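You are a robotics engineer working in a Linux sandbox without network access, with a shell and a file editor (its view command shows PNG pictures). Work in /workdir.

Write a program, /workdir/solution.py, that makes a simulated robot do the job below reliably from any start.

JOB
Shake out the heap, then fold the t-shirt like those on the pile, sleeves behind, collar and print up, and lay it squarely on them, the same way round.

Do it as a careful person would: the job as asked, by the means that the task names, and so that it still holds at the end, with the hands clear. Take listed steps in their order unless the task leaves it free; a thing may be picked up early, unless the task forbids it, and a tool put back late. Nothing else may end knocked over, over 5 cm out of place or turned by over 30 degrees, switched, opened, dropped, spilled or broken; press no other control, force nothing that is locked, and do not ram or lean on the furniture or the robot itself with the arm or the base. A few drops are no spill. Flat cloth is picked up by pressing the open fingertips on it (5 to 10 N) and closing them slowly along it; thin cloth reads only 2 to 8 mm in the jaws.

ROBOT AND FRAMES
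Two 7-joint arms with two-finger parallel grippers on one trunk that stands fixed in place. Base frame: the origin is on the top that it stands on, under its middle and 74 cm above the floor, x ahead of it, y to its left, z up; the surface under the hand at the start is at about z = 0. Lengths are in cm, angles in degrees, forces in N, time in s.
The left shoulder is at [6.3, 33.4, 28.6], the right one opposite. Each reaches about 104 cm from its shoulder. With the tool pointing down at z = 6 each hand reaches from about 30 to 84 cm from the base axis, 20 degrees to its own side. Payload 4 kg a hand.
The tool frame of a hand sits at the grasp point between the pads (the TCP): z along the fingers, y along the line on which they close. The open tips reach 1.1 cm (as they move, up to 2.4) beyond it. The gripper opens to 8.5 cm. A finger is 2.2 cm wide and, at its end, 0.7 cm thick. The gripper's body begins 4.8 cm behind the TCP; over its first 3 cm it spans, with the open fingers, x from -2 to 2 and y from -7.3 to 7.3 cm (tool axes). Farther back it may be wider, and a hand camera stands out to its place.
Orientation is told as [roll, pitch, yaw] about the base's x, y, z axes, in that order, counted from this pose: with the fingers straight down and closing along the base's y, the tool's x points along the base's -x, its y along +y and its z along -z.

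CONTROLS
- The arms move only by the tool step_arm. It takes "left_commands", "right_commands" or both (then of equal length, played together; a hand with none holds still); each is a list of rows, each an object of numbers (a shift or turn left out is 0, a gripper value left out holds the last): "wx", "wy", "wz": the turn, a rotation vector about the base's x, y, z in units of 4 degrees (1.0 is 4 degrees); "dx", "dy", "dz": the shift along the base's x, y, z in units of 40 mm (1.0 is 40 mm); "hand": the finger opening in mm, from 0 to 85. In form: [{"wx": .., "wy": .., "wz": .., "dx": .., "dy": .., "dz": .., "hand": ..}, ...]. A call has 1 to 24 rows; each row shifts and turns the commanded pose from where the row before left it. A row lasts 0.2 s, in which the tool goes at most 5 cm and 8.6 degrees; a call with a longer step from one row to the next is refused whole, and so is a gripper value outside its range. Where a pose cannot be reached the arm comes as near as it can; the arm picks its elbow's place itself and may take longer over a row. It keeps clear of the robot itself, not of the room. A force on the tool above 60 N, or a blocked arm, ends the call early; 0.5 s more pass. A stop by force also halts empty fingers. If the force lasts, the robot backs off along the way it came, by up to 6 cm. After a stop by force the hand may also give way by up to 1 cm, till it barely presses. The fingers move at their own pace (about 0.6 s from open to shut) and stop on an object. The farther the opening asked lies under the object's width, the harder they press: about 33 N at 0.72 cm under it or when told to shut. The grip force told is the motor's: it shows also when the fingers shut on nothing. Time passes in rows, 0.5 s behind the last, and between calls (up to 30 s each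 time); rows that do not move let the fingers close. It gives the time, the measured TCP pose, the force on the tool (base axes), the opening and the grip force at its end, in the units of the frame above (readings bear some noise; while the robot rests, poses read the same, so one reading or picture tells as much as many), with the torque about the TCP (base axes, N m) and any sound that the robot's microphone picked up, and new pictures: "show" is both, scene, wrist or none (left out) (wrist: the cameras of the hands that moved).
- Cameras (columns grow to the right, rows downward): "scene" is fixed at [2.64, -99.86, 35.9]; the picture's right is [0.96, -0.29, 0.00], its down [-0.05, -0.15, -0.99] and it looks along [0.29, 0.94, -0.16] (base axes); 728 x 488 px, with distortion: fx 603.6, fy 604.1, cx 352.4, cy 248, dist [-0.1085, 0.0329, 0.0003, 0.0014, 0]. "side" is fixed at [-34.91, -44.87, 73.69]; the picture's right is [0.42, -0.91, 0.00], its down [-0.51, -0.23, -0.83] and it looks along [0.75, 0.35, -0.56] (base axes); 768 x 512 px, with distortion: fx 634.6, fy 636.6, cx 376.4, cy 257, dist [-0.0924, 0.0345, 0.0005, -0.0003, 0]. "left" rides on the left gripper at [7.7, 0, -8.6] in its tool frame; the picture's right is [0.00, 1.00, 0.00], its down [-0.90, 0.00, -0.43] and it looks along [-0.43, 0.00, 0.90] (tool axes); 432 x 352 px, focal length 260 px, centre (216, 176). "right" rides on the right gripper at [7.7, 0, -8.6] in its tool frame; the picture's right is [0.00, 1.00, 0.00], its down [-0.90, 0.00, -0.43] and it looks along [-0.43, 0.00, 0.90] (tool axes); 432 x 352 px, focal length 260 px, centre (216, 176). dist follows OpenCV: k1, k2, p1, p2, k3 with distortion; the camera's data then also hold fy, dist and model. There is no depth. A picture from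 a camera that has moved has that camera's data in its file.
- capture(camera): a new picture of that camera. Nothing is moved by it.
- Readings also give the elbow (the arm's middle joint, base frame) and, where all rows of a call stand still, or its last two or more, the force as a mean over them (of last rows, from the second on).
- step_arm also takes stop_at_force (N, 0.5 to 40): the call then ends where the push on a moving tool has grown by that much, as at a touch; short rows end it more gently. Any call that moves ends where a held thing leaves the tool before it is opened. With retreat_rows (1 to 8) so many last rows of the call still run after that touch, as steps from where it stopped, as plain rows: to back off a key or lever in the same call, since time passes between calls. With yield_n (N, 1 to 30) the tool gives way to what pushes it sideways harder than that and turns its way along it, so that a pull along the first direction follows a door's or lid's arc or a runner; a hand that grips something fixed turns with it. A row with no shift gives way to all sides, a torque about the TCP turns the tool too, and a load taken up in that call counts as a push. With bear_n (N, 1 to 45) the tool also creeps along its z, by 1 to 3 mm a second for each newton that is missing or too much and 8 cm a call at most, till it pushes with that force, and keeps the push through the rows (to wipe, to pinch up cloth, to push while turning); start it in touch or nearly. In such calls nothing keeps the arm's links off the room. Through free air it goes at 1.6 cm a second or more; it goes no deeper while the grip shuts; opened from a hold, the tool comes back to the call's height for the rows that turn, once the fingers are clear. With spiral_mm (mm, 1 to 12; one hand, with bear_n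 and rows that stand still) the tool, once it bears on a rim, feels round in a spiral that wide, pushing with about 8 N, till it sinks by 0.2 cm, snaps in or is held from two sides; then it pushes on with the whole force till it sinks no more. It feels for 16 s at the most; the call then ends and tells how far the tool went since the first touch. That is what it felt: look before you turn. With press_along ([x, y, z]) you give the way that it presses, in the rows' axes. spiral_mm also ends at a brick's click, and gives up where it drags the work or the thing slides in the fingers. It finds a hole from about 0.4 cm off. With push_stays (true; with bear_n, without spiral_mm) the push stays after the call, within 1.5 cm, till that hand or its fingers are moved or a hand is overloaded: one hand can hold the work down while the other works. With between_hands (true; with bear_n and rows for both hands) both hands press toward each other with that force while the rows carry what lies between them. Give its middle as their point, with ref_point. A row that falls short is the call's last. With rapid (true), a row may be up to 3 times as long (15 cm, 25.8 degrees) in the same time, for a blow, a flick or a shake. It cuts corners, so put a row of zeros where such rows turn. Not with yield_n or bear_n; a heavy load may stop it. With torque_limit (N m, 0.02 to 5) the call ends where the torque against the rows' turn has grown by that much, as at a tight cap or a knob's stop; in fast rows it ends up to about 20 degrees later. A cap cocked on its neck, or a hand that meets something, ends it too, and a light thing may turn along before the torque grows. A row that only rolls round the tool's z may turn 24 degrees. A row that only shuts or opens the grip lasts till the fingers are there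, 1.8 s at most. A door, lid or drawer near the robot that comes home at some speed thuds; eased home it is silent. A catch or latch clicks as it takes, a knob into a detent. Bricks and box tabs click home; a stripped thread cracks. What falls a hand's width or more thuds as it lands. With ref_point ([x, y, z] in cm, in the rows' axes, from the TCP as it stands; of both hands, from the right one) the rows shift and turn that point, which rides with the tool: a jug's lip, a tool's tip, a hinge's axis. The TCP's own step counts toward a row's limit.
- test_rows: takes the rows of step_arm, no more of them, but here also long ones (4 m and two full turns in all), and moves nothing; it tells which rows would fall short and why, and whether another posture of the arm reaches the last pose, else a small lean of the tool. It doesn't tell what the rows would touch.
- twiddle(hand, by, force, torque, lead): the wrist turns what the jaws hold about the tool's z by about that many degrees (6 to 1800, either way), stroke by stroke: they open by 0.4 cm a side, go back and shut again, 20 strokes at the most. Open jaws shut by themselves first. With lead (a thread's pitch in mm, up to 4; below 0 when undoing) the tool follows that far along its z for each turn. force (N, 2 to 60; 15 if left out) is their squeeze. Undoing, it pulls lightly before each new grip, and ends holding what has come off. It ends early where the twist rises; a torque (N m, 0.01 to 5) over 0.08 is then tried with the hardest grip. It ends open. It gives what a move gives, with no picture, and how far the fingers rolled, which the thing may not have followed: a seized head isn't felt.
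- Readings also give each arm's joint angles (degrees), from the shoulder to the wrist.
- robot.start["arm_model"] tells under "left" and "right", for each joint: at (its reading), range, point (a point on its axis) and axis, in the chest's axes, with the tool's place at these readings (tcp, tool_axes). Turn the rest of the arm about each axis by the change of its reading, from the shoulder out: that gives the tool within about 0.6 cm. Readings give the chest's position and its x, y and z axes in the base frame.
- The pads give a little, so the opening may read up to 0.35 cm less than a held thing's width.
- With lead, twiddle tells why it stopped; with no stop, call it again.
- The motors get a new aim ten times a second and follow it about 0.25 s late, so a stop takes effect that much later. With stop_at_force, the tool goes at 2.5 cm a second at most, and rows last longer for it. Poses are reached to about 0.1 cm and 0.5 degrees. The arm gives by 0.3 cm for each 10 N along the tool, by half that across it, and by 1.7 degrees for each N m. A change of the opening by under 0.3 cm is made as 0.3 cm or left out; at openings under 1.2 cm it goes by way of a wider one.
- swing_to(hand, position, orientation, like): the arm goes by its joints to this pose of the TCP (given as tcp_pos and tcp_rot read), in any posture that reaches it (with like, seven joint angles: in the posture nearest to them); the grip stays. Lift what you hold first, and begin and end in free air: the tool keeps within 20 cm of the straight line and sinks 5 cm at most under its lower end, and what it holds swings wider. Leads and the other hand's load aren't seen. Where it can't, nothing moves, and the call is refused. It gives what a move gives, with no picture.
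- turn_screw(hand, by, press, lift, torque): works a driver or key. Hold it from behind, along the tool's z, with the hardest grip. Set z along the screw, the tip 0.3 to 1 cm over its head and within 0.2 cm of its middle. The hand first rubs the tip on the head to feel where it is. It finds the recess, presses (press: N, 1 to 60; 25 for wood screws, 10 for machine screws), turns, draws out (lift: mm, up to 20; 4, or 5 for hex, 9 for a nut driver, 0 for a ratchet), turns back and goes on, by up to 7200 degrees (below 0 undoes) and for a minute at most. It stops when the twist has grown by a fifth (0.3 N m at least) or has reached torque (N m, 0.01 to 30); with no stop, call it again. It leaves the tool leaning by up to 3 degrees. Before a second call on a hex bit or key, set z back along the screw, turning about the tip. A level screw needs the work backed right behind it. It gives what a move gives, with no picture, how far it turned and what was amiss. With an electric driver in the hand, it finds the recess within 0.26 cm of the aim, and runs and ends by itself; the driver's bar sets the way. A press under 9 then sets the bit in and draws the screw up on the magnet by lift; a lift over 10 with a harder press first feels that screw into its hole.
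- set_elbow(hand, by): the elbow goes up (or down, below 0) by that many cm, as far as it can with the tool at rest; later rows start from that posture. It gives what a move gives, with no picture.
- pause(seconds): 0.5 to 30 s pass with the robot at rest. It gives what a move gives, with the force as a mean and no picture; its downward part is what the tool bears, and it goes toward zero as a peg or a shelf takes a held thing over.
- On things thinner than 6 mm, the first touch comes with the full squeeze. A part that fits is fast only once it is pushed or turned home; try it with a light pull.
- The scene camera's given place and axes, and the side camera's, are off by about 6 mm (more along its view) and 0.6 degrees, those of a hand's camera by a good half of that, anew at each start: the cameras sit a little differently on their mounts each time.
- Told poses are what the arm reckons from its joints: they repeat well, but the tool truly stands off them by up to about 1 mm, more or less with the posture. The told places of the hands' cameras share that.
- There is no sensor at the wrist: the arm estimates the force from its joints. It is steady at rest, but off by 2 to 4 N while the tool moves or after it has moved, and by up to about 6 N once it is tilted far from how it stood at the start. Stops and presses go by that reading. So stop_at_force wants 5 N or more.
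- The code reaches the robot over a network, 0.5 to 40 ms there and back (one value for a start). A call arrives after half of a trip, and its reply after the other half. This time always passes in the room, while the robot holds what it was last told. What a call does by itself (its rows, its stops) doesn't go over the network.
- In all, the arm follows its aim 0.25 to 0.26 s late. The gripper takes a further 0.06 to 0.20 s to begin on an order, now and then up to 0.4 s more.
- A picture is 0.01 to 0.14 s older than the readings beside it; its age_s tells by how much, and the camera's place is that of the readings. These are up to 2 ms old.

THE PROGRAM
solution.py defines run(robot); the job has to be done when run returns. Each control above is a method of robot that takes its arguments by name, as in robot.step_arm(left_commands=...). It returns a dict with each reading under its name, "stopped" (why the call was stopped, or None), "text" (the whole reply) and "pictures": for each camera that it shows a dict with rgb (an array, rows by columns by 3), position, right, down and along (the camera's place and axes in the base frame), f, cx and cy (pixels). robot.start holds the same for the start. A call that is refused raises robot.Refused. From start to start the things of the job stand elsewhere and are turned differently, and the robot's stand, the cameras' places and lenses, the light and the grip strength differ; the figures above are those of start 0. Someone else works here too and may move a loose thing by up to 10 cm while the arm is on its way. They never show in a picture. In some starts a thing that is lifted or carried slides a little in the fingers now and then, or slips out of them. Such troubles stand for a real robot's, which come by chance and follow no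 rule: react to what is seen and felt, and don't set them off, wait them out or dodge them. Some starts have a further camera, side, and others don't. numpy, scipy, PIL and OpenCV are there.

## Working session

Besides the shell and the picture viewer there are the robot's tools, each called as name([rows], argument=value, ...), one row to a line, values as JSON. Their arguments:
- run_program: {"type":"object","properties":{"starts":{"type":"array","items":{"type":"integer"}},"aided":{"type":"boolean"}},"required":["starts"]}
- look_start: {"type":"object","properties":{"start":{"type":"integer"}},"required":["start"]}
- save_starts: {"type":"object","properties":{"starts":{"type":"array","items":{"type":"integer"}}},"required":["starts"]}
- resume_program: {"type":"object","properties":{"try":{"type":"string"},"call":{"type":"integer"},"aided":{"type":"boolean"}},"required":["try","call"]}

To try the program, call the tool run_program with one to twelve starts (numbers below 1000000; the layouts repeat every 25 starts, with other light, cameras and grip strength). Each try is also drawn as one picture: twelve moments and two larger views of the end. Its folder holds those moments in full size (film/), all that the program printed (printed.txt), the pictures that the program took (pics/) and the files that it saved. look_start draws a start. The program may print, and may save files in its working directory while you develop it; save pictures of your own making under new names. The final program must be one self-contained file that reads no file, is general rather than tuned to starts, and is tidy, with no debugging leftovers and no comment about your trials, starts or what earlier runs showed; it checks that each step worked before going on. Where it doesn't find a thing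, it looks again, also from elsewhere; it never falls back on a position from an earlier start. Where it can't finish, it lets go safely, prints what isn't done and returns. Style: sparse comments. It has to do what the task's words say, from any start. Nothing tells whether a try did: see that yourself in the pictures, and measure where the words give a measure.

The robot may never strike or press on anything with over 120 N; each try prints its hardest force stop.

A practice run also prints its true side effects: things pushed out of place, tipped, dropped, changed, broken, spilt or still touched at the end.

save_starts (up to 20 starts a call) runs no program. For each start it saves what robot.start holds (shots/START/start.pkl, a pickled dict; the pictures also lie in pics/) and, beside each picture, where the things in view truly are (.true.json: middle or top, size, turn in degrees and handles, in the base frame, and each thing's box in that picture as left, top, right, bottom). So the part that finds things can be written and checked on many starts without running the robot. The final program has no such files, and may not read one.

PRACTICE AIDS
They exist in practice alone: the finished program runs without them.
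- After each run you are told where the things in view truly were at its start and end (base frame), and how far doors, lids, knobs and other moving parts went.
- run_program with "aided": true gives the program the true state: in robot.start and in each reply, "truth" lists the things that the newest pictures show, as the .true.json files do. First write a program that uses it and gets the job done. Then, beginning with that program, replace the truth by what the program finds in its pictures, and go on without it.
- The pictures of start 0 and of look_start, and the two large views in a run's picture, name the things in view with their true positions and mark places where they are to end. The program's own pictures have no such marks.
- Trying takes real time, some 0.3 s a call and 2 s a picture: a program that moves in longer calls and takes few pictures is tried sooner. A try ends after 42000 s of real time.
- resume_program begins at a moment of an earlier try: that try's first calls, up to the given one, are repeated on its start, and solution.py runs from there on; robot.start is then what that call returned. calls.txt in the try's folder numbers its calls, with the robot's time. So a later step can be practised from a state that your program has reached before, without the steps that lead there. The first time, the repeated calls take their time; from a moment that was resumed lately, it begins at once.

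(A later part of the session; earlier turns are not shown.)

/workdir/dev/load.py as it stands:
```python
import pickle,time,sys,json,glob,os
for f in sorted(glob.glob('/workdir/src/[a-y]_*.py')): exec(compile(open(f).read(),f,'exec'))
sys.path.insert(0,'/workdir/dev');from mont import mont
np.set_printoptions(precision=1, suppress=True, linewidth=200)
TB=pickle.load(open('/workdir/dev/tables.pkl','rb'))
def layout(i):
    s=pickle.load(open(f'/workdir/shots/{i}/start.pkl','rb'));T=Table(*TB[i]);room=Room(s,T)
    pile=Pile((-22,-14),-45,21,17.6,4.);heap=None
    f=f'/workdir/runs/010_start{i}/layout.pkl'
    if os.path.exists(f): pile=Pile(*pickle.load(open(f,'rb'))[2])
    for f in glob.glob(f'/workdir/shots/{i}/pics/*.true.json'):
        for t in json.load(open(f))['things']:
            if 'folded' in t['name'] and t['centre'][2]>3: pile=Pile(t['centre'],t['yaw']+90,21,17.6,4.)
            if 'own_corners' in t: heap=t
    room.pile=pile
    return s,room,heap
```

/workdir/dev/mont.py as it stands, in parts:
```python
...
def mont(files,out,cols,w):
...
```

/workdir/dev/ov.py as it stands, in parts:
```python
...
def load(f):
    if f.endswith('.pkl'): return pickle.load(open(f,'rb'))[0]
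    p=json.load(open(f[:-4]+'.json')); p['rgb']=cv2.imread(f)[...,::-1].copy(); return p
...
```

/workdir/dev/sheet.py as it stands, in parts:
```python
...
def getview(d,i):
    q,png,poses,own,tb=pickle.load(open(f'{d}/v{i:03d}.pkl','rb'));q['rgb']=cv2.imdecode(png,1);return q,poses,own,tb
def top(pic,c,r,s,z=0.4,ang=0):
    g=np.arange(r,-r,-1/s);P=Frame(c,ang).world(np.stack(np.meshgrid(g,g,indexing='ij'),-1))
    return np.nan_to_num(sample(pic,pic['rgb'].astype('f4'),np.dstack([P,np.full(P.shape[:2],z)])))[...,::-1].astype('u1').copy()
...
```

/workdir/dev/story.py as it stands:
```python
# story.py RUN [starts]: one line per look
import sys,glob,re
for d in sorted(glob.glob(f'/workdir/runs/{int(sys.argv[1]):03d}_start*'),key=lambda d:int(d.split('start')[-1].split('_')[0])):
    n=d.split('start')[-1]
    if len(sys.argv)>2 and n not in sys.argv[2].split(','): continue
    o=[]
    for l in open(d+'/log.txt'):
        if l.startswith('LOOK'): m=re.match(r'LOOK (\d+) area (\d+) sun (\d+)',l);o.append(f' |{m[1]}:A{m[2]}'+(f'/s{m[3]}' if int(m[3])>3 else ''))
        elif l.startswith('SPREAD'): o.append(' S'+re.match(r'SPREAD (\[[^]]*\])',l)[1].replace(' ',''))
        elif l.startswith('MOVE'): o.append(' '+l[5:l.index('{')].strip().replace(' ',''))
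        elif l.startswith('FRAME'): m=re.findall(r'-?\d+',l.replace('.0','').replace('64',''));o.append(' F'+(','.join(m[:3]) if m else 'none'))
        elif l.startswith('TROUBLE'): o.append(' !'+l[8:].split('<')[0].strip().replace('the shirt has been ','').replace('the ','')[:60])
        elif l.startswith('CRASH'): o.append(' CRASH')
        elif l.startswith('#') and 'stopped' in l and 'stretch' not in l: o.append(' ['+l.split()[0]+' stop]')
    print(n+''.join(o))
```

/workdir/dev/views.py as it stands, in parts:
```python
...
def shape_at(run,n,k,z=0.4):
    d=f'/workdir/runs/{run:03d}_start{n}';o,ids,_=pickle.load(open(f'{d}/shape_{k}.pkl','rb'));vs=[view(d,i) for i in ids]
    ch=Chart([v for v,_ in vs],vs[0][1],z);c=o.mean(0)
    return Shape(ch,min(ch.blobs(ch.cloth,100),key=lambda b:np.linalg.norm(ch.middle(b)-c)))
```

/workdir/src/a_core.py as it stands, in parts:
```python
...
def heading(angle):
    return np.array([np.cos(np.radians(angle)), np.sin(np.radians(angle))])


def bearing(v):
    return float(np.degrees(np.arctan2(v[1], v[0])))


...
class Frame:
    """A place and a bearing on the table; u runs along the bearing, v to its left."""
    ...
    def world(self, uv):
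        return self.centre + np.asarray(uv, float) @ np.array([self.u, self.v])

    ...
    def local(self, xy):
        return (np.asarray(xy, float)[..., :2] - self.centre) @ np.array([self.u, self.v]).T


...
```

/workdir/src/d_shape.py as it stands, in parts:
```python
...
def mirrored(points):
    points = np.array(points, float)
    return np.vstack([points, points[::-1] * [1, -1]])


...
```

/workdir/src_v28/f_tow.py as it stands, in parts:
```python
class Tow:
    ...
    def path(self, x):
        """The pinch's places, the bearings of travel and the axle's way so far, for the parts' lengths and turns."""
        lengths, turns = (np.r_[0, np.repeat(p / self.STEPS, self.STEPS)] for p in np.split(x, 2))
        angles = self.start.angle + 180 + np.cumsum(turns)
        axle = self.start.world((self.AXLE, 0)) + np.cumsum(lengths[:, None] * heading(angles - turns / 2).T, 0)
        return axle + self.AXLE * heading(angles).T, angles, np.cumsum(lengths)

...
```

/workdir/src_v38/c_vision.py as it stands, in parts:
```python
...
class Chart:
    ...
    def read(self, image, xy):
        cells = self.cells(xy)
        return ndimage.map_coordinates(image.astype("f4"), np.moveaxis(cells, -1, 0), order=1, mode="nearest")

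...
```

run_program(starts=[600,601,602,603,604,605,609,610,612,614,617,622], aided=true)

```text
start 600: the program ran to its end; ended at 370 s after 177 calls; force stops 0; side effects: none; picture: runs/039_start600/film.png
truly, at the start (base frame, cm): rumpled teal t-shirt middle [24.1, -11.3, 3.2], its own corners (two of the hem, then the upper outer ends) [[16.2, -11.8, 0.1], [23.4, -10.9, 0.1], [29.1, -21.1, 0.1], [18.5, -3.6, 0.1]], the middle of its top edge [32.5, -13.5, 0.5], 21% lying open; folded teal t-shirt middle [15.7, -56.9, 3.6], turned -79.0 degrees; shirt board middle [15.4, -56.6, 0.3], turned -80.0 degrees
truly, at the end (base frame, cm): rumpled teal t-shirt middle [18.2, -57.8, 5.6], its own corners (two of the hem, then the upper outer ends) [[24.7, -53.1, 6.5], [27.3, -62.3, 3.3], [21.1, -66.9, 1.0], [20.4, -52.0, 6.3]], the middle of its top edge [27.4, -53.9, 3.9], 32% lying open; folded teal t-shirt middle [15.8, -56.9, 3.6], turned -79.0 degrees; folded teal t-shirt middle [15.7, -56.0, 1.5], turned -82.0 degrees; shirt board middle [15.4, -56.7, 0.3], turned -80.0 degrees

start 601: the program ran to its end; ended at 440 s after 224 calls; force stops 0; side effects: none; picture: runs/039_start601/film.png
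truly, at the start (base frame, cm): rumpled teal t-shirt middle [1.0, -16.6, 3.2], its own corners (two of the hem, then the upper outer ends) [[-3.3, -23.3, 0.1], [0.3, -17.0, 0.1], [11.9, -18.4, 0.1], [-8.5, -16.5, 0.1]], the middle of its top edge [7.8, -11.1, 0.5], 20% lying open; folded teal t-shirt middle [28.1, -40.4, 3.6], turned -51.0 degrees; folded teal t-shirt middle [28.1, -40.7, 1.5], turned -53.0 degrees; shirt board middle [27.7, -40.3, 0.3], turned -52.0 degrees
truly, at the end (base frame, cm): rumpled teal t-shirt middle [29.7, -40.3, 5.6], its own corners (two of the hem, then the upper outer ends) [[31.5, -28.9, 5.2], [38.2, -45.0, 0.6], [39.9, -44.1, 2.2], [26.7, -31.0, 6.0]], the middle of its top edge [36.8, -32.2, 4.2], 33% lying open; folded teal t-shirt middle [28.1, -40.4, 3.6], turned -51.0 degrees; folded teal t-shirt middle [28.1, -40.7, 1.5], turned -53.0 degrees; shirt board middle [27.7, -40.3, 0.3], turned -52.0 degrees

start 602: the program ran to its end; ended at 407 s after 223 calls; force stops 0; side effects: none; picture: runs/039_start602/film.png
truly, at the start (base frame, cm): rumpled teal t-shirt middle [13.8, 12.1, 3.2], its own corners (two of the hem, then the upper outer ends) [[9.0, 18.5, 0.1], [13.7, 12.9, 0.1], [8.3, 2.6, 0.1], [17.2, 21.0, 0.1]], the middle of its top edge [16.6, 3.9, 0.5], 21% lying open
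truly, at the end (base frame, cm): rumpled teal t-shirt middle [-20.4, -10.9, 5.5], its own corners (two of the hem, then the upper outer ends) [[-8.3, -6.9, 3.2], [-15.4, -23.1, 3.8], [-24.4, -25.3, 0.7], [-12.3, -2.4, 2.3]], the middle of its top edge [-10.9, -14.7, 4.2], 31% lying open; folded teal t-shirt middle [-23.2, -11.7, 3.6], turned -111.0 degrees; folded teal t-shirt middle [-23.3, -11.4, 1.5], turned -114.0 degrees; shirt board middle [-23.4, -11.3, 0.3], turned -112.0 degrees

start 603: the program ran to its end; ended at 324 s after 98 calls; force stops 0; side effects: none; picture: runs/039_start603/film.png
truly, at the start (base frame, cm): rumpled teal t-shirt middle [16.1, 8.4, 3.2], its own corners (two of the hem, then the upper outer ends) [[10.7, 14.2, 0.1], [16.0, 9.1, 0.1], [11.6, -1.7, 0.1], [18.6, 17.5, 0.1]], the middle of its top edge [19.7, 0.4, 0.5], 20% lying open
truly, at the end (base frame, cm): rumpled teal t-shirt middle [30.1, 5.3, 0.4], its own corners (two of the hem, then the upper outer ends) [[41.6, 28.8, 0.9], [10.9, 23.3, 0.7], [11.5, -5.9, 0.6], [54.2, -0.6, 0.3]], the middle of its top edge [33.3, -14.1, 0.2], 95% lying open; yellow ink tank middle [16.5, 11.5, -21.2], turned -135.0 degrees; cyan ink tank middle [21.7, 6.3, -21.2], turned -135.0 degrees; clamp bar middle [31.4, 13.6, -24.1], turned -45.0 degrees; ink tank tray middle [31.4, 10.7, -25.3], turned -135.0 degrees
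Not done: the shirt is not folded and on the pile (no place to look from).

start 604: the program ran to its end; ended at 276 s after 137 calls; force stops 0; side effects: none; picture: runs/039_start604/film.png
truly, at the start (base frame, cm): rumpled teal t-shirt middle [12.9, -11.1, 3.2], its own corners (two of the hem, then the upper outer ends) [[9.7, -18.3, 0.1], [12.3, -11.5, 0.1], [23.9, -11.0, 0.1], [3.5, -12.5, 0.1]], the middle of its top edge [18.7, -4.6, 0.5], 20% lying open; folded teal t-shirt middle [39.0, -41.7, 3.6], turned -63.0 degrees; folded teal t-shirt middle [38.5, -41.5, 1.5], turned -66.0 degrees; shirt board middle [38.6, -41.6, 0.3], turned -64.0 degrees
truly, at the end (base frame, cm): rumpled teal t-shirt middle [40.1, -41.5, 5.9], its own corners (two of the hem, then the upper outer ends) [[48.9, -38.1, 5.9], [51.3, -41.1, 5.8], [46.1, -48.6, 5.9], [39.6, -38.6, 6.5]], the middle of its top edge [48.5, -35.7, 6.8], 28% lying open; folded teal t-shirt middle [38.5, -42.2, 3.6], turned -64.0 degrees; folded teal t-shirt middle [37.9, -42.0, 1.5], turned -66.0 degrees; shirt board middle [38.1, -42.1, 0.3], turned -65.0 degrees

start 605: the program ran to its end; ended at 312 s after 155 calls; force stops 0; side effects: none; picture: runs/039_start605/film.png
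truly, at the start (base frame, cm): rumpled teal t-shirt middle [16.9, -5.3, 3.2], its own corners (two of the hem, then the upper outer ends) [[9.1, -6.8, 0.1], [16.2, -5.1, 0.1], [23.0, -14.6, 0.1], [10.5, 1.6, 0.1]], the middle of its top edge [25.5, -6.6, 0.5], 21% lying open; folded teal t-shirt middle [17.4, -57.1, 3.6], turned -77.0 degrees; folded teal t-shirt middle [17.3, -56.1, 1.5], turned -80.0 degrees; shirt board middle [17.0, -56.8, 0.3], turned -79.0 degrees; puzzle piece middle [47.2, 0.0, 82.8], turned 0.0 degrees
truly, at the end (base frame, cm): rumpled teal t-shirt middle [19.4, -56.7, 6.1], its own corners (two of the hem, then the upper outer ends) [[25.6, -50.2, 6.2], [29.5, -63.2, 4.3], [28.6, -67.0, 2.8], [18.1, -48.5, 6.6]], the middle of its top edge [29.2, -52.3, 4.1], 31% lying open; folded teal t-shirt middle [17.3, -57.1, 3.6], turned -77.0 degrees; folded teal t-shirt middle [17.2, -56.2, 1.5], turned -80.0 degrees; shirt board middle [16.9, -56.9, 0.3], turned -78.0 degrees

start 609: the program ran to its end; ended at 485 s after 249 calls; force stops 0; side effects: none; picture: runs/039_start609/film.png
truly, at the start (base frame, cm): rumpled teal t-shirt middle [17.0, 12.8, 3.2], its own corners (two of the hem, then the upper outer ends) [[10.4, 17.2, 0.1], [16.7, 13.5, 0.1], [15.0, 1.9, 0.1], [17.2, 22.3, 0.1]], the middle of its top edge [22.3, 5.9, 0.5], 21% lying open
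truly, at the end (base frame, cm): rumpled teal t-shirt middle [-18.3, -13.4, 6.0], its own corners (two of the hem, then the upper outer ends) [[-10.5, -19.3, 6.1], [-13.3, -21.2, 5.9], [-19.4, -20.0, 5.8], [-11.8, -9.9, 6.1]], the middle of its top edge [-10.3, -20.0, 6.1], 25% lying open; folded teal t-shirt middle [-19.8, -11.4, 3.6], turned -134.0 degrees; folded teal t-shirt middle [-19.7, -11.1, 1.5], turned -137.0 degrees; shirt board middle [-19.7, -11.0, 0.3], turned -136.0 degrees

start 610: the program ran to its end; ended at 413 s after 220 calls; force stops 0; side effects: none; picture: runs/039_start610/film.png
truly, at the start (base frame, cm): rumpled teal t-shirt middle [2.1, -14.9, 3.2], its own corners (two of the hem, then the upper outer ends) [[-4.2, -19.7, 0.1], [1.4, -15.0, 0.1], [11.8, -20.3, 0.1], [-6.7, -11.6, 0.1]], the middle of its top edge [10.4, -12.1, 0.5], 21% lying open; folded teal t-shirt middle [26.5, -41.4, 3.6], turned -37.0 degrees; folded teal t-shirt middle [26.0, -40.9, 1.5], turned -40.0 degrees; shirt board middle [26.1, -41.5, 0.3], turned -39.0 degrees
truly, at the end (base frame, cm): rumpled teal t-shirt middle [27.5, -40.5, 5.9], its own corners (two of the hem, then the upper outer ends) [[31.1, -31.5, 5.7], [34.3, -33.5, 5.7], [35.2, -43.1, 5.9], [24.4, -35.1, 5.9]], the middle of its top edge [34.1, -32.3, 5.3], 26% lying open; folded teal t-shirt middle [26.6, -41.6, 3.6], turned -37.0 degrees; folded teal t-shirt middle [26.0, -41.1, 1.5], turned -40.0 degrees; shirt board middle [26.2, -41.7, 0.3], turned -38.0 degrees

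start 612: the program ran to its end; ended at 330 s after 165 calls; force stops 0; side effects: none; picture: runs/039_start612/film.png
truly, at the start (base frame, cm): rumpled teal t-shirt middle [12.7, 14.4, 3.2], its own corners (two of the hem, then the upper outer ends) [[5.3, 17.2, 0.1], [12.3, 15.0, 0.1], [13.3, 3.3, 0.1], [10.8, 23.6, 0.1]], the middle of its top edge [19.5, 8.9, 0.5], 20% lying open
truly, at the end (base frame, cm): rumpled teal t-shirt middle [-18.1, -16.2, 5.4], its own corners (two of the hem, then the upper outer ends) [[-11.9, -20.0, 5.9], [-22.0, -25.4, 3.3], [-28.0, -25.6, 0.1], [-9.4, -15.2, 6.6]], the middle of its top edge [-9.0, -23.4, 3.1], 34% lying open; folded teal t-shirt middle [-17.6, -14.5, 3.6], turned -148.0 degrees; folded teal t-shirt middle [-17.7, -14.3, 1.5], turned -150.0 degrees; shirt board middle [-17.5, -14.1, 0.3], turned -149.0 degrees

start 614: the program ran to its end; ended at 646 s after 420 calls; force stops 0; side effects: none; picture: runs/039_start614/film.png
truly, at the start (base frame, cm): rumpled teal t-shirt middle [26.1, -9.4, 3.2], its own corners (two of the hem, then the upper outer ends) [[18.2, -8.8, 0.1], [25.5, -9.0, 0.1], [29.6, -19.9, 0.1], [21.8, -1.0, 0.1]], the middle of its top edge [34.1, -12.9, 0.5], 21% lying open; folded teal t-shirt middle [13.1, -56.4, 3.6], turned -76.0 degrees
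truly, at the end (base frame, cm): rumpled teal t-shirt middle [18.2, -56.2, 5.5], its own corners (two of the hem, then the upper outer ends) [[22.9, -43.7, 1.0], [25.8, -62.6, 1.9], [19.0, -64.6, 6.2], [18.7, -43.6, 4.0]], the middle of its top edge [27.2, -58.3, 0.8], 31% lying open; folded teal t-shirt middle [13.1, -56.4, 3.6], turned -76.0 degrees; folded teal t-shirt middle [13.0, -55.5, 1.5], turned -79.0 degrees; shirt board middle [12.8, -56.2, 0.3], turned -77.0 degrees
Not done: the shirt is not folded and on the pile (the shirt was not found).

start 617: the program ran to its end; ended at 429 s after 202 calls; force stops 0; side effects: none; picture: runs/039_start617/film.png
truly, at the start (base frame, cm): rumpled teal t-shirt middle [19.7, -21.1, 3.2], its own corners (two of the hem, then the upper outer ends) [[13.8, -26.4, 0.1], [19.0, -21.3, 0.1], [29.7, -25.9, 0.1], [10.7, -18.5, 0.1]], the middle of its top edge [27.8, -17.8, 0.5], 21% lying open; folded teal t-shirt middle [42.3, -55.2, 3.6], turned -69.0 degrees; folded teal t-shirt middle [41.6, -54.7, 1.5], turned -72.0 degrees; shirt board middle [42.0, -55.0, 0.3], turned -70.0 degrees
truly, at the end (base frame, cm): rumpled teal t-shirt middle [41.9, -4.0, 1.6], its own corners (two of the hem, then the upper outer ends) [[44.6, 1.5, 1.0], [46.2, 0.7, 0.6], [47.8, -0.4, 1.2], [31.8, -1.5, 0.9]], the middle of its top edge [43.5, -0.5, 3.8], 24% lying open; folded teal t-shirt middle [42.2, -55.6, 3.6], turned -69.0 degrees; folded teal t-shirt middle [41.5, -54.9, 1.5], turned -72.0 degrees; shirt board middle [42.0, -55.0, 0.3], turned -70.0 degrees
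Not done: the shirt is not folded and on the pile (the left hand holds nothing).

start 622: the program ran to its end; ended at 313 s after 162 calls; force stops 0; side effects: none; picture: runs/039_start622/film.png
truly, at the start (base frame, cm): rumpled teal t-shirt middle [14.9, 5.9, 3.2], its own corners (two of the hem, then the upper outer ends) [[9.2, 11.5, 0.1], [14.7, 6.6, 0.1], [10.9, -4.4, 0.1], [16.9, 15.2, 0.1]], the middle of its top edge [18.8, -1.8, 0.5], 21% lying open
truly, at the end (base frame, cm): rumpled teal t-shirt middle [-19.9, -15.5, 6.0], its own corners (two of the hem, then the upper outer ends) [[-11.1, -15.9, 6.1], [-12.9, -19.6, 6.5], [-18.9, -22.7, 5.8], [-13.1, -11.2, 5.7]], the middle of its top edge [-10.3, -17.4, 4.0], 27% lying open; folded teal t-shirt middle [-21.6, -15.1, 3.6], turned -103.0 degrees; folded teal t-shirt middle [-22.0, -14.9, 1.5], turned -106.0 degrees; shirt board middle [-21.8, -14.7, 0.3], turned -105.0 degrees
```

```bash
cd /workdir; python3 dev/story.py 039 2>&1 | cut -c1-220 | head -230
```

```text
600 |0:A284 F37,-9,240 tips |1:A912/s12 F40,-3,255 hem |2:A1359 S[] side1 |3:A1032 S[1] side-1 |4:A704 S[-1,1] half |5:A342/s35 stack !right hand holds nothing |6:A366/s40 stack
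601 |0:A300 F28,0,285 tips |1:A976/s21 Fnone draw |2:A926/s13 F28,0,285 tips |3:A820/s4 F28,6,225 tips |4:A847 F46,-12,135 tips |5:A1066 F37,-6,150 hem |6:A1391 S[] side1 |7:A1076 S[1] side-1 |8:A714 S[-1,1] half |9:A384
602 |0:A301 draw |1:A417 F37,15,120 tips |2:A984/s4 F37,15,120 hem |3:A1415 S[] side1 |4:A1110 S[1] side-1 |5:A671 S[-1,1] half |6:A354/s40 stack stack stack
603 |0:A296 draw |1:A366 F37,12,135 tips |2:A419/s18 F37,9,120 tips |3:A1006/s24 F31,6,285 hem !no place to look from !no place to look from !no place to look from !no place to look from !no place to look from !no place 
604 |0:A292 F31,-6,255 tips |1:A908/s13 F31,-6,255 hem |2:A1329 S[] side1 |3:A993 S[1] side-1 |4:A680 S[-1,1] half |5:A361/s40 stack
605 |0:A303 draw |1:A421 F37,-12,225 tips |2:A986/s9 F40,-3,255 hem |3:A1431 S[] side1 |4:A1107 S[1] side-1 |5:A732 S[-1,1] half |6:A362/s35 stack
609 |0:A302 draw |1:A425 F37,9,120 tips |2:A946/s6 F37,9,120 hem |3:A1403 S[] side1 |4:A1102 S[1] side-1 |5:A721 S[-1,1] half |6:A347/s39 stack !left hand holds nothing |7:A349/s40 stack stack !left hand holds nothing |8
610 |0:A301 F37,-6,135 tips |1:A902/s14 F37,-6,135 hem |2:A1404 S[] side1 |3:A1068 S[1] side-1 |4:A736 S[-1,1] half |5:A375/s39 !no free way for arms |6:A367/s38 stack |7:A385/s39 stack |8:A397/s40 stack
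612 |0:A307 draw |1:A444 F37,9,120 tips |2:A986 F37,9,120 hem |3:A1434 S[] side1 |4:A1108 S[1] side-1 |5:A732 S[-1,1] half [#111 stop] |6:A374/s37 stack stack
614 |0:A294 F37,-9,240 tips |1:A968/s15 F40,-3,255 hem |2:A1406 S[] side1 |3:A1042 S[1] side-1 |4:A713 S[-1,1] half |5:A339/s41 stack [#132 stop] !stopped in row 7 (left hand): held thing left tool; commande [#135 stop] 
617 |0:A299 F37,-15,240 tips |1:A428/s44 F37,-15,210 tips |2:A1068/s38 F37,-15,240 tips |3:A887/s37 F37,-15,240 tips |4:A946/s37 F37,-15,240 tips |5:A1061 F37,-15,240 hem |6:A1394 S[] side1 |7:A1075 S[1] side-1 |8:A710 S
622 |0:A301 draw |1:A413 F34,9,120 tips |2:A903/s5 F34,9,120 hem |3:A1404 S[] side1 |4:A1064 S[1] side-1 |5:A683 S[-1,1] half |6:A324/s34 stack
```

```bash
cd /workdir; cat dev/tile.py dev/snaps.py dev/story.py; python3 dev/tile.py 039 22 300 4 600:e0 601:e0 602:e0 604:e0 605:e0 609:e0 610:e0 612:e0 614:e0 622:e0
```

```text
# tile.py RUN half px cols start:tag,tag ... : top views with outline, planned pinches and truth
exec(open('/workdir/dev/sheet.py').read().split("if __name__")[0])
a=sys.argv;r=float(a[2]);s=float(a[3]);ims=[]
for item in a[5:]:
    n,tags=item.split(':');d=f'/workdir/runs/{int(a[1]):03d}_start{n}'
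    tags=[os.path.basename(f)[5:-4] for f in sorted(glob.glob(d+'/look_*.pkl'),key=os.path.getmtime)] if tags=='*' else tags.split(',')
    for tag in tags:
        if not os.path.exists(f'{d}/look_{tag}.pkl'): continue
        i,t,c=pickle.load(open(f'{d}/look_{tag}.pkl','rb'));ang=0;z=.4
        if tag[0]=='e': pl=pickle.load(open(d+'/pile.pkl','rb'));ang=pl['angle'];z=6.5
        pic=getview(d,i)[0];im=top(pic,c,r,s,z,ang);F=Frame(c,ang)
        im=np.clip(im*(205/max(np.percentile(im,97),1)),0,255).astype('u1')
        px=lambda P:((r-F.local(np.atleast_2d(P))[:,::-1])*s).astype('i4')
        if tag[0]=='e': cv2.polylines(im,[px(F.world(mirrored([(-11.45,9.45),(11.45,9.45)])))],True,(0,0,255),1)
        for k,p in enumerate(t.get('own_corners',[])+[t.get('neck',[0,0,0])]): cv2.circle(im,tuple(map(int,px(p[:2])[0])),2,[(0,0,255),(255,0,255),(0,255,255)][k//2],-1)
        name=''
        if os.path.exists(f'{d}/move_{tag}.pkl'):
            name,w=pickle.load(open(f'{d}/move_{tag}.pkl','rb'))
            for k in w.values(): e=heading(k[0,3]+90)*1.75;cv2.polylines(im,[px([k[0,:2]-e,k[0,:2]+e])],False,(255,255,255),2)
        cv2.putText(im,f'{n}:{tag} {name}',(2,13),0,.45,(0,0,255),1);ims.append(im)
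mont(ims,'/workdir/dev/a.png',int(a[4]),ims[0].shape[1])
# snaps.py cols RUN... : montage of the snapshots and the top views
import sys,glob,cv2,subprocess,numpy as np
sys.path.insert(0,'/workdir/dev');from mont import mont
exec(open('/workdir/dev/sheet.py').read().split("if __name__")[0])
ims=[]
for run in sys.argv[2:]:
    d=glob.glob(f'/workdir/runs/{int(run):03d}_start*')[0]
    for f in sorted(glob.glob(d+'/snap_*.png')+glob.glob(d+'/look_*.pkl'),key=os.path.getmtime):
        if f.endswith('png'): ims.append(cv2.imread(f));continue
        tag=os.path.basename(f)[5:-4];i,t,c=pickle.load(open(f,'rb'));ang=0;z=1.5;r=17.5;s=8
        if tag[0]=='e': pl=pickle.load(open(d+'/pile.pkl','rb'));ang=pl['angle'];z=6.2
        elif os.path.exists(f'{d}/shape_{tag}.pkl') and np.ptp(pickle.load(open(f'{d}/shape_{tag}.pkl','rb'))[0],axis=0).max()>35: r,s=28,5
        im=top(getview(d,i)[0],c,r,s,z,ang);F=Frame(c,ang);im=np.clip(im*(205/max(np.percentile(im,97),1)),0,255).astype('u1')
        px=lambda P:((r-F.local(np.atleast_2d(P))[:,::-1])*s).astype('i4')
        if tag[0]=='e': cv2.polylines(im,[px(F.world(mirrored([(-11.45,9.45),(11.45,9.45)])))],True,(0,0,255),1)
        for k,p in enumerate(t.get('own_corners',[])+[t.get('neck',[0,0,0])]): cv2.circle(im,tuple(map(int,px(p[:2])[0])),2,[(0,0,255),(255,0,255),(0,255,255)][k//2],-1)
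        if os.path.exists(f'{d}/move_{tag}.pkl'):
            for k in pickle.load(open(f'{d}/move_{tag}.pkl','rb'))[1].values(): e=heading(k[0,3]+90)*1.75;cv2.polylines(im,[px([k[0,:2]-e,k[0,:2]+e])],False,(255,255,255),2)
        cv2.putText(im,f"{run}:{tag} top {t.get('top_z')}",(2,13),0,.45,(0,0,255),1);ims.append(im)
mont(ims,'/workdir/dev/a.png',int(sys.argv[1]),int(os.environ.get('W',230)))
# story.py RUN [starts]: one line per look
import sys,glob,re
for d in sorted(glob.glob(f'/workdir/runs/{int(sys.argv[1]):03d}_start*'),key=lambda d:int(d.split('start')[-1].split('_')[0])):
    n=d.split('start')[-1]
    if len(sys.argv)>2 and n not in sys.argv[2].split(','): continue
    o=[]
    for l in open(d+'/log.txt'):
        if l.startswith('LOOK'): m=re.match(r'LOOK (\d+) area (\d+) sun (\d+)',l);o.append(f' |{m[1]}:A{m[2]}'+(f'/s{m[3]}' if int(m[3])>3 else ''))
        elif l.startswith('SPREAD'): o.append(' S'+re.match(r'SPREAD (\[[^]]*\])',l)[1].replace(' ',''))
        elif l.startswith('MOVE'): o.append(' '+l[5:l.index('{')].strip().replace(' ',''))
        elif l.startswith('FRAME'): m=re.findall(r'-?\d+',l.replace('.0','').replace('64',''));o.append(' F'+(','.join(m[:3]) if m else 'none'))
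        elif l.startswith('TROUBLE'): o.append(' !'+l[8:].split('<')[0].strip().replace('the shirt has been ','').replace('the ','')[:60])
        elif l.startswith('CRASH'): o.append(' CRASH')
        elif l.startswith('#') and 'stopped' in l and 'stretch' not in l: o.append(' ['+l.split()[0]+' stop]')
    print(n+''.join(o))bash: 14462 Killed                     python3 dev/tile.py 039 22 300 4 600:e0 601:e0 602:e0 604:e0 605:e0 609:e0 610:e0 612:e0 614:e0 622:e0
```

```bash
cd /workdir; python3 dev/tile.py 039 19 8 5 600:e0 601:e0 602:e0 604:e0 605:e0 609:e0 610:e0 612:e0 614:e0 622:e0; python3 dev/story.py 039 601,603,609,614,617 | cut -c200-1500
```

```text
 S[-1,1] half |9:A384/s41 stack
 look from !no place to look from
hand holds nothing |8:A348/s39 stack stack stack
commande [#135 stop] !shirt was not found !shirt was not found !shirt was not found !shirt was not found
S[1] side-1 |8:A710 S[-1,1] half !left hand holds nothing |9:A661 S[-1,1] half
```

View /workdir/dev/a.png

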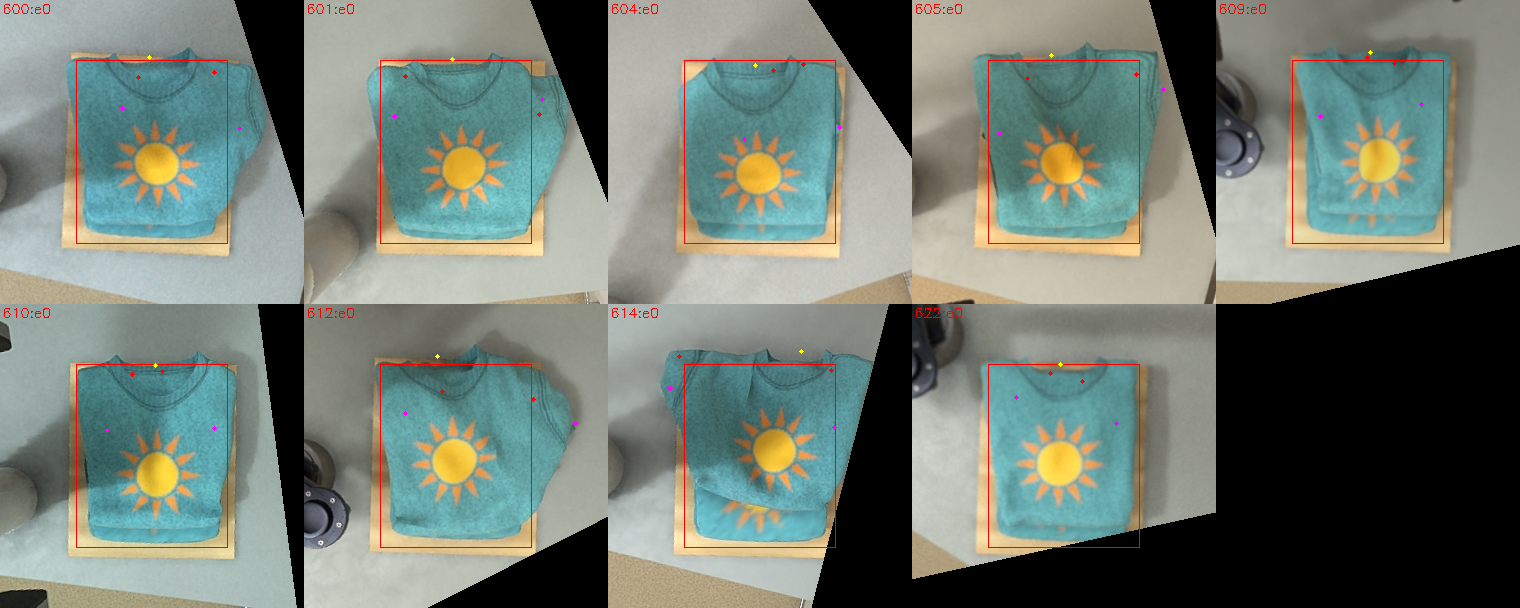

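```bash
cd /workdir; cat > dev/snapb.py <<'EOF'
# snapb.py RUN cols starts : last table look, carry snapshots, end look
import sys,glob,cv2,numpy as np
sys.path.insert(0,'/workdir/dev');from mont import mont
exec(open('/workdir/dev/sheet.py').read().split("if __name__")[0])
ims=[];run=int(sys.argv[1])
def topv(d,f,n):
    tag=os.path.basename(f)[5:-4];i,t,c=pickle.load(open(f,'rb'));ang=0;z=1.5;r=17.5;s=8
    if tag[0]=='e': pl=pickle.load(open(d+'/pile.pkl','rb'));ang=pl['angle'];z=6.2
    elif os.path.exists(f'{d}/move_{tag}.pkl'):
        w=pickle.load(open(f'{d}/move_{tag}.pkl','rb'))[1]
        if len(w)==2: ang=bearing(w['left'][0,:2]-w['right'][0,:2])-90
    im=top(getview(d,i)[0],c,r,s,z,ang);F=Frame(c,ang);im=np.clip(im*(205/max(np.percentile(im,97),1)),0,255).astype('u1')
    px=lambda P:((r-F.local(np.atleast_2d(P))[:,::-1])*s).astype('i4')
    if tag[0]=='e': cv2.polylines(im,[px(F.world(mirrored([(-11.45,9.45),(11.45,9.45)])))],True,(0,0,255),1)
    for k,p in enumerate(t.get('own_corners',[])+[t.get('neck',[0,0,0])]): cv2.circle(im,tuple(map(int,px(p[:2])[0])),2,[(0,0,255),(255,0,255),(0,255,255)][k//2],-1)
    if os.path.exists(f'{d}/move_{tag}.pkl'):
        for k in pickle.load(open(f'{d}/move_{tag}.pkl','rb'))[1].values(): e=heading(k[0,3]+90)*1.75;cv2.polylines(im,[px([k[0,:2]-e,k[0,:2]+e])],False,(255,255,255),2)
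    cv2.putText(im,f"{n}:{tag} top {t.get('top_z')}",(2,13),0,.45,(0,0,255),1);return im
for n in sys.argv[3].split(','):
    d=f'/workdir/runs/{run:03d}_start{n}'
    L=sorted([f for f in glob.glob(d+'/look_*.pkl') if 'look_e' not in f],key=os.path.getmtime)
    row=[topv(d,L[-1],n)]+[cv2.imread(f) for f in sorted(glob.glob(d+'/snap_*.png'))[-4:]]+[topv(d,f,n) for f in glob.glob(d+'/look_e0.pkl')]
    ims+=row+[np.zeros((280,280,3),'u1')]*(6-len(row))
mont(ims,'/workdir/dev/a.png',6,int(sys.argv[2]))
EOF
python3 dev/snapb.py 39 270 600,601,605,612
```

```text
(no output)
```

View /workdir/dev/a.png

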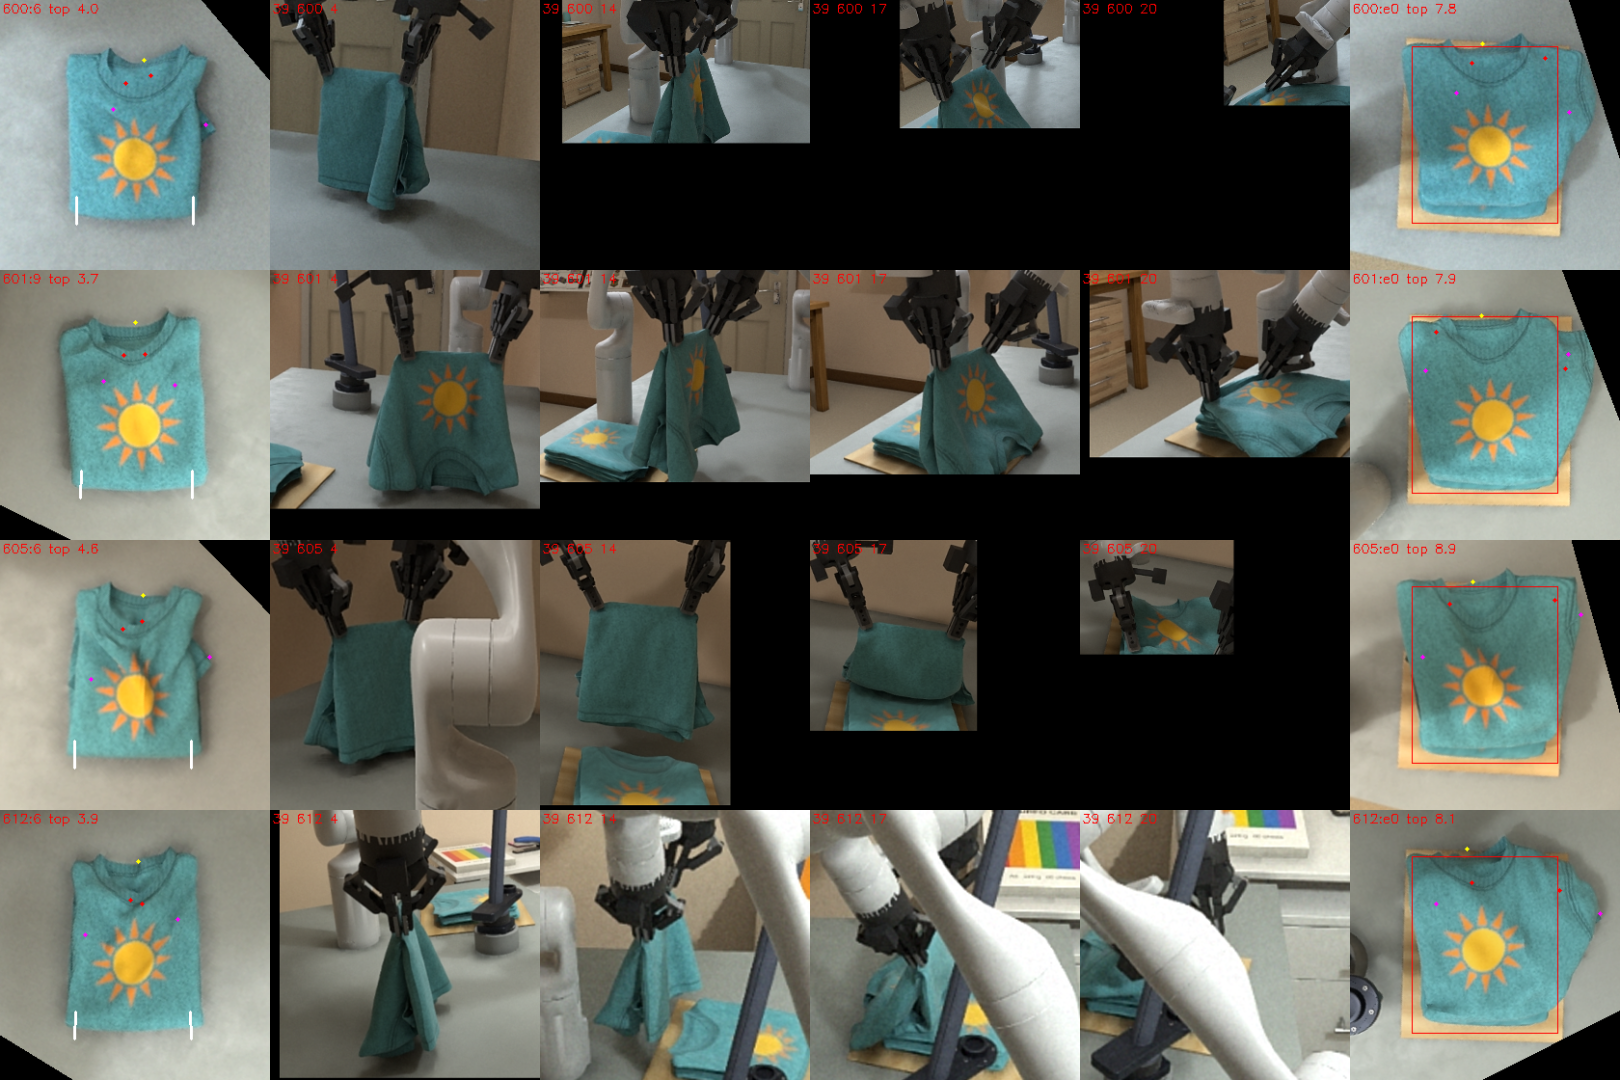

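```bash
cd /workdir; python3 dev/snapb.py 39 270 604,609,610,622; grep -h "HALVED\|w0\.[0-9]*/3" runs/039_start60[0145]/log.txt | grep -v "tips" | tail -0; for n in 600 601 602 604 605 609 610 612 614 622; do echo == $n; grep "stack>pinch\|stack>carry\|HALVED" runs/039_start$n/log.txt | sed -E 's/ q\[[^]]*\]//g' | grep -v "follow" | awk '/HALVED/ || /pinch/' | cut -c1-230; done
```

```text
== 600
HALVED True (array([42.3,  9. ]), 77) [20.5 18.2 92. ] [-2.7  0.4]
#128 [1981s t=281.9] step_arm/3 step>stack>pinch  l [32.7, 1.0, 2.9] F[0.2, 2.5, 9.8] w3.64/1.6 | r [47.5, -1.8, 3.0] F[0.8, -0.5, 6.6] w3.61/0.1
#129 [2027s t=283.4] step_arm/3 step>stack>pinch  l [32.6, 0.9, 3.0] F[-3.0, 0.0, 7.8] w0.31/22.8 | r [47.5, -1.8, 3.0] F[1.3, -0.1, 7.1] w0.0/17.1
HALVED True (array([42.2,  9.8]), 79) [21.8 18.2 92. ] [-3.3  0.4]
#153 [2213s t=330.7] step_arm/3 step>stack>pinch  l [32.8, 1.3, 2.9] F[-1.2, -1.8, 9.6] w3.61/1.3 | r [47.7, -1.2, 2.9] F[0.7, -1.6, 7.5] w3.56/0.5
#154 [2256s t=332.2] step_arm/3 step>stack>pinch  l [32.7, 1.2, 3.0] F[-1.4, -1.3, 6.2] w0.39/23.0 | r [47.7, -1.1, 3.0] F[0.2, -0.8, 7.4] w0.2/23.3
== 601
HALVED True (array([ 50. , -11.3]), -31) [22.1 18.  96.7] [-2.7 -0.5]
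#201 [2754s t=409.7] step_arm/3 step>stack>pinch  l [45.2, -0.1, 3.0] F[-3.0, 0.1, 4.9] w3.65/0.8 | r [37.3, -12.0, 3.1] F[0.5, 0.8, 8.1] w3.65/1.8
#202 [2774s t=411.2] step_arm/3 step>stack>pinch  l [45.3, -0.1, 3.1] F[-1.4, 1.3, 7.4] w0.43/26.0 | r [37.3, -11.9, 3.3] F[-0.7, -1.5, 7.3] w0.35/25.7
== 602
HALVED True (array([39.1,  4.7]), -63) [21.6 18.2 90.1] [-3.7  1.6]
#154 [1964s t=299.6] step_arm/3 step>stack>pinch  l [40.6, 17.3, 3.0] F[-1.3, -2.6, 5.3] w3.57/0.7 | r [28.1, 10.2, 2.6] F[-0.7, -0.4, 1.1] w3.46/0.2
#155 [2009s t=301.1] step_arm/3 step>stack>pinch  l [40.7, 17.3, 3.1] F[1.3, -2.3, 9.2] w0.32/43.6 | r [28.2, 10.2, 2.6] F[-0.3, -1.6, 6.3] w0.17/43.6
== 604
HALVED True (array([33.8,  6.8]), 66) [20.8 18.2 95.3] [-3.6  0.1]
#113 [1927s t=240.3] step_arm/3 step>stack>pinch  l [23.0, 1.1, 2.8] F[0.8, 1.6, 10.5] w3.59/1.6 | r [36.6, -5.4, 3.0] F[-0.3, -1.0, 11.7] w3.59/2.7
#114 [1974s t=241.8] step_arm/3 step>stack>pinch  l [22.9, 1.0, 3.0] F[0.6, 0.8, 6.6] w0.36/40.6 | r [36.5, -5.4, 3.3] F[-0.6, -1.2, 8.9] w0.36/40.5
== 605
HALVED True (array([43.2,  9.7]), 74) [22.  17.5 94.3] [-3.2  0.3]
#130 [2078s t=271.4] step_arm/3 step>stack>pinch  l [32.9, 1.3, 2.9] F[2.4, 1.7, 12.2] w3.61/2.2 | r [47.4, -2.2, 3.0] F[-0.3, 1.0, 3.6] w3.56/0.9
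#131 [2127s t=272.9] step_arm/3 step>stack>pinch  l [32.9, 1.3, 3.1] F[0.9, 2.6, 6.5] w0.31/42.8 | r [47.4, -2.3, 3.1] F[-0.8, 0.3, 9.7] w0.2/42.5
== 609
HALVED True (array([42.2, -1.3]), -68) [21.6 16.9 95.6] [-3.3  0.7]
#147 [2149s t=298.7] step_arm/3 step>stack>pinch  l [45.3, 11.3, 2.8] F[-2.3, 0.2, 5.3] w3.46/0.5 | r [31.6, 5.7, 3.0] F[1.2, -1.2, 10.3] w3.6/0.9
#148 [2202s t=300.2] step_arm/3 step>stack>pinch  l [45.5, 11.3, 2.8] F[-0.9, 0.1, 6.6] w0.0/26.4 | r [31.6, 5.7, 3.2] F[0.2, 0.2, 6.8] w0.35/33.0
HALVED True (array([41.5, -1.5]), -70) [21.6 16.9 95.8] [-3.3  0.6]
#182 [2400s t=362.3] step_arm/3 step>stack>pinch  l [45.2, 10.5, 2.9] F[-2.2, -0.3, 5.1] w3.57/0.4 | r [31.2, 5.4, 2.9] F[0.6, -0.6, 8.3] w3.46/1.1
#183 [2448s t=364.0] step_arm/3 step>stack>pinch  l [45.3, 10.5, 3.0] F[-2.0, -1.3, 6.5] w0.0/26.9 | r [31.2, 5.4, 3.0] F[1.3, -1.9, 6.2] w0.38/32.6
HALVED True (array([41.5, -1.5]), -70) [21.4 16.9 96. ] [-3.4  0.6]
#224 [2616s t=440.1] step_arm/3 step>stack>pinch  l [45.5, 9.9, 2.9] F[-2.4, -0.7, 5.4] w3.53/1.1 | r [31.5, 4.9, 2.9] F[-1.7, -0.6, 6.5] w3.57/1.0
#225 [2644s t=441.6] step_arm/3 step>stack>pinch  l [45.6, 9.9, 3.0] F[-0.9, -1.5, 8.1] w0.45/32.5 | r [31.5, 4.9, 3.0] F[0.6, -2.3, 7.6] w0.38/32.9
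== 610
HALVED True (array([ 45.1, -14.4]), -49) [21.4 18.5 94.9] [-3.7  1. ]
HALVED True (array([ 45.5, -14.6]), -49) [21.1 18.4 94.7] [-3.7  0.9]
#131 [1469s t=265.2] step_arm/3 step>stack>pinch  l [45.1, -2.4, 2.9] F[-0.5, 0.6, 6.0] w3.52/0.8 | r [33.8, -12.2, 3.0] F[2.7, -0.4, 7.6] w3.52/1.0
#132 [1517s t=266.7] step_arm/3 step>stack>pinch  l [45.1, -2.4, 3.0] F[-0.1, 0.6, 7.9] w0.55/44.7 | r [33.8, -12.2, 3.1] F[2.2, -0.1, 7.9] w0.48/44.7
HALVED True (array([ 43.3, -12. ]), -46) [21.3 19.  95.3] [-3.9  0.2]
#164 [1854s t=331.4] step_arm/3 step>stack>pinch  l [42.1, 0.1, 2.9] F[-0.4, 1.6, 7.4] w3.61/0.4 | r [31.5, -10.3, 3.0] F[0.4, -1.5, 10.8] w3.61/2.0
#165 [1903s t=332.9] step_arm/3 step>stack>pinch  l [42.1, 0.2, 3.0] F[1.4, 1.5, 6.9] w0.53/45.1 | r [31.6, -10.4, 3.2] F[2.2, -1.2, 8.7] w0.37/44.9
HALVED True (array([ 43.4, -12.6]), -41) [21.5 20.  92.3] [-4.1  0.5]
#197 [2281s t=381.8] step_arm/3 step>stack>pinch  l [41.4, -0.5, 2.9] F[0.1, 0.4, 10.7] w3.63/1.6 | r [31.9, -11.8, 3.0] F[1.0, -1.7, 9.1] w3.61/1.2
#198 [2333s t=383.3] step_arm/3 step>stack>pinch  l [41.5, -0.4, 3.1] F[1.6, 0.8, 8.5] w0.55/45.0 | r [31.8, -11.7, 3.1] F[1.0, -0.3, 7.8] w0.53/44.9
== 612
HALVED True (array([43.3, -3. ]), -58) [22.8 17.2 95.9] [-2.6  0.2]
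#140 [1989s t=285.4] step_arm/3 step>stack>pinch  l [44.2, 10.1, 3.0] F[0.1, -1.8, 7.8] w3.51/1.1 | r [31.3, 2.6, 3.0] F[-1.0, -0.4, 10.6] w3.48/1.6
#141 [2037s t=287.0] step_arm/3 step>stack>pinch  l [44.1, 10.1, 3.1] F[0.0, -0.9, 8.6] w0.4/43.2 | r [31.2, 2.5, 3.0] F[0.0, 0.5, 4.8] w0.15/42.5
== 614
HALVED True (array([43.5,  7.2]), 80) [19.5 18.  96.6] [-2.8 -0.4]
#123 [1968s t=258.8] step_arm/3 step>stack>pinch  l [34.4, -0.6, 3.1] F[1.9, 2.6, 11.3] w3.51/2.0 | r [49.1, -3.5, 3.0] F[-1.9, -0.3, 4.6] w3.6/0.6
#124 [2016s t=260.3] step_arm/3 step>stack>pinch  l [34.4, -0.5, 3.1] F[-0.2, 2.0, 7.8] w0.17/38.6 | r [49.1, -3.5, 3.0] F[-1.3, 0.6, 5.2] w0.2/38.5
== 622
HALVED True (array([39.4, -0.5]), -64) [20.5 16.5 96.2] [-2.9  0.7]
#138 [1908s t=278.0] step_arm/3 step>stack>pinch  l [41.2, 11.6, 2.9] F[0.2, 0.6, 7.9] w3.6/0.5 | r [28.6, 5.1, 2.9] F[1.5, -0.4, 5.7] w3.55/0.5
#139 [1961s t=279.5] step_arm/3 step>stack>pinch  l [41.3, 11.6, 3.1] F[3.0, -0.4, 6.9] w0.47/34.8 | r [28.6, 5.0, 3.0] F[3.1, -1.6, 7.9] w0.45/34.9
```

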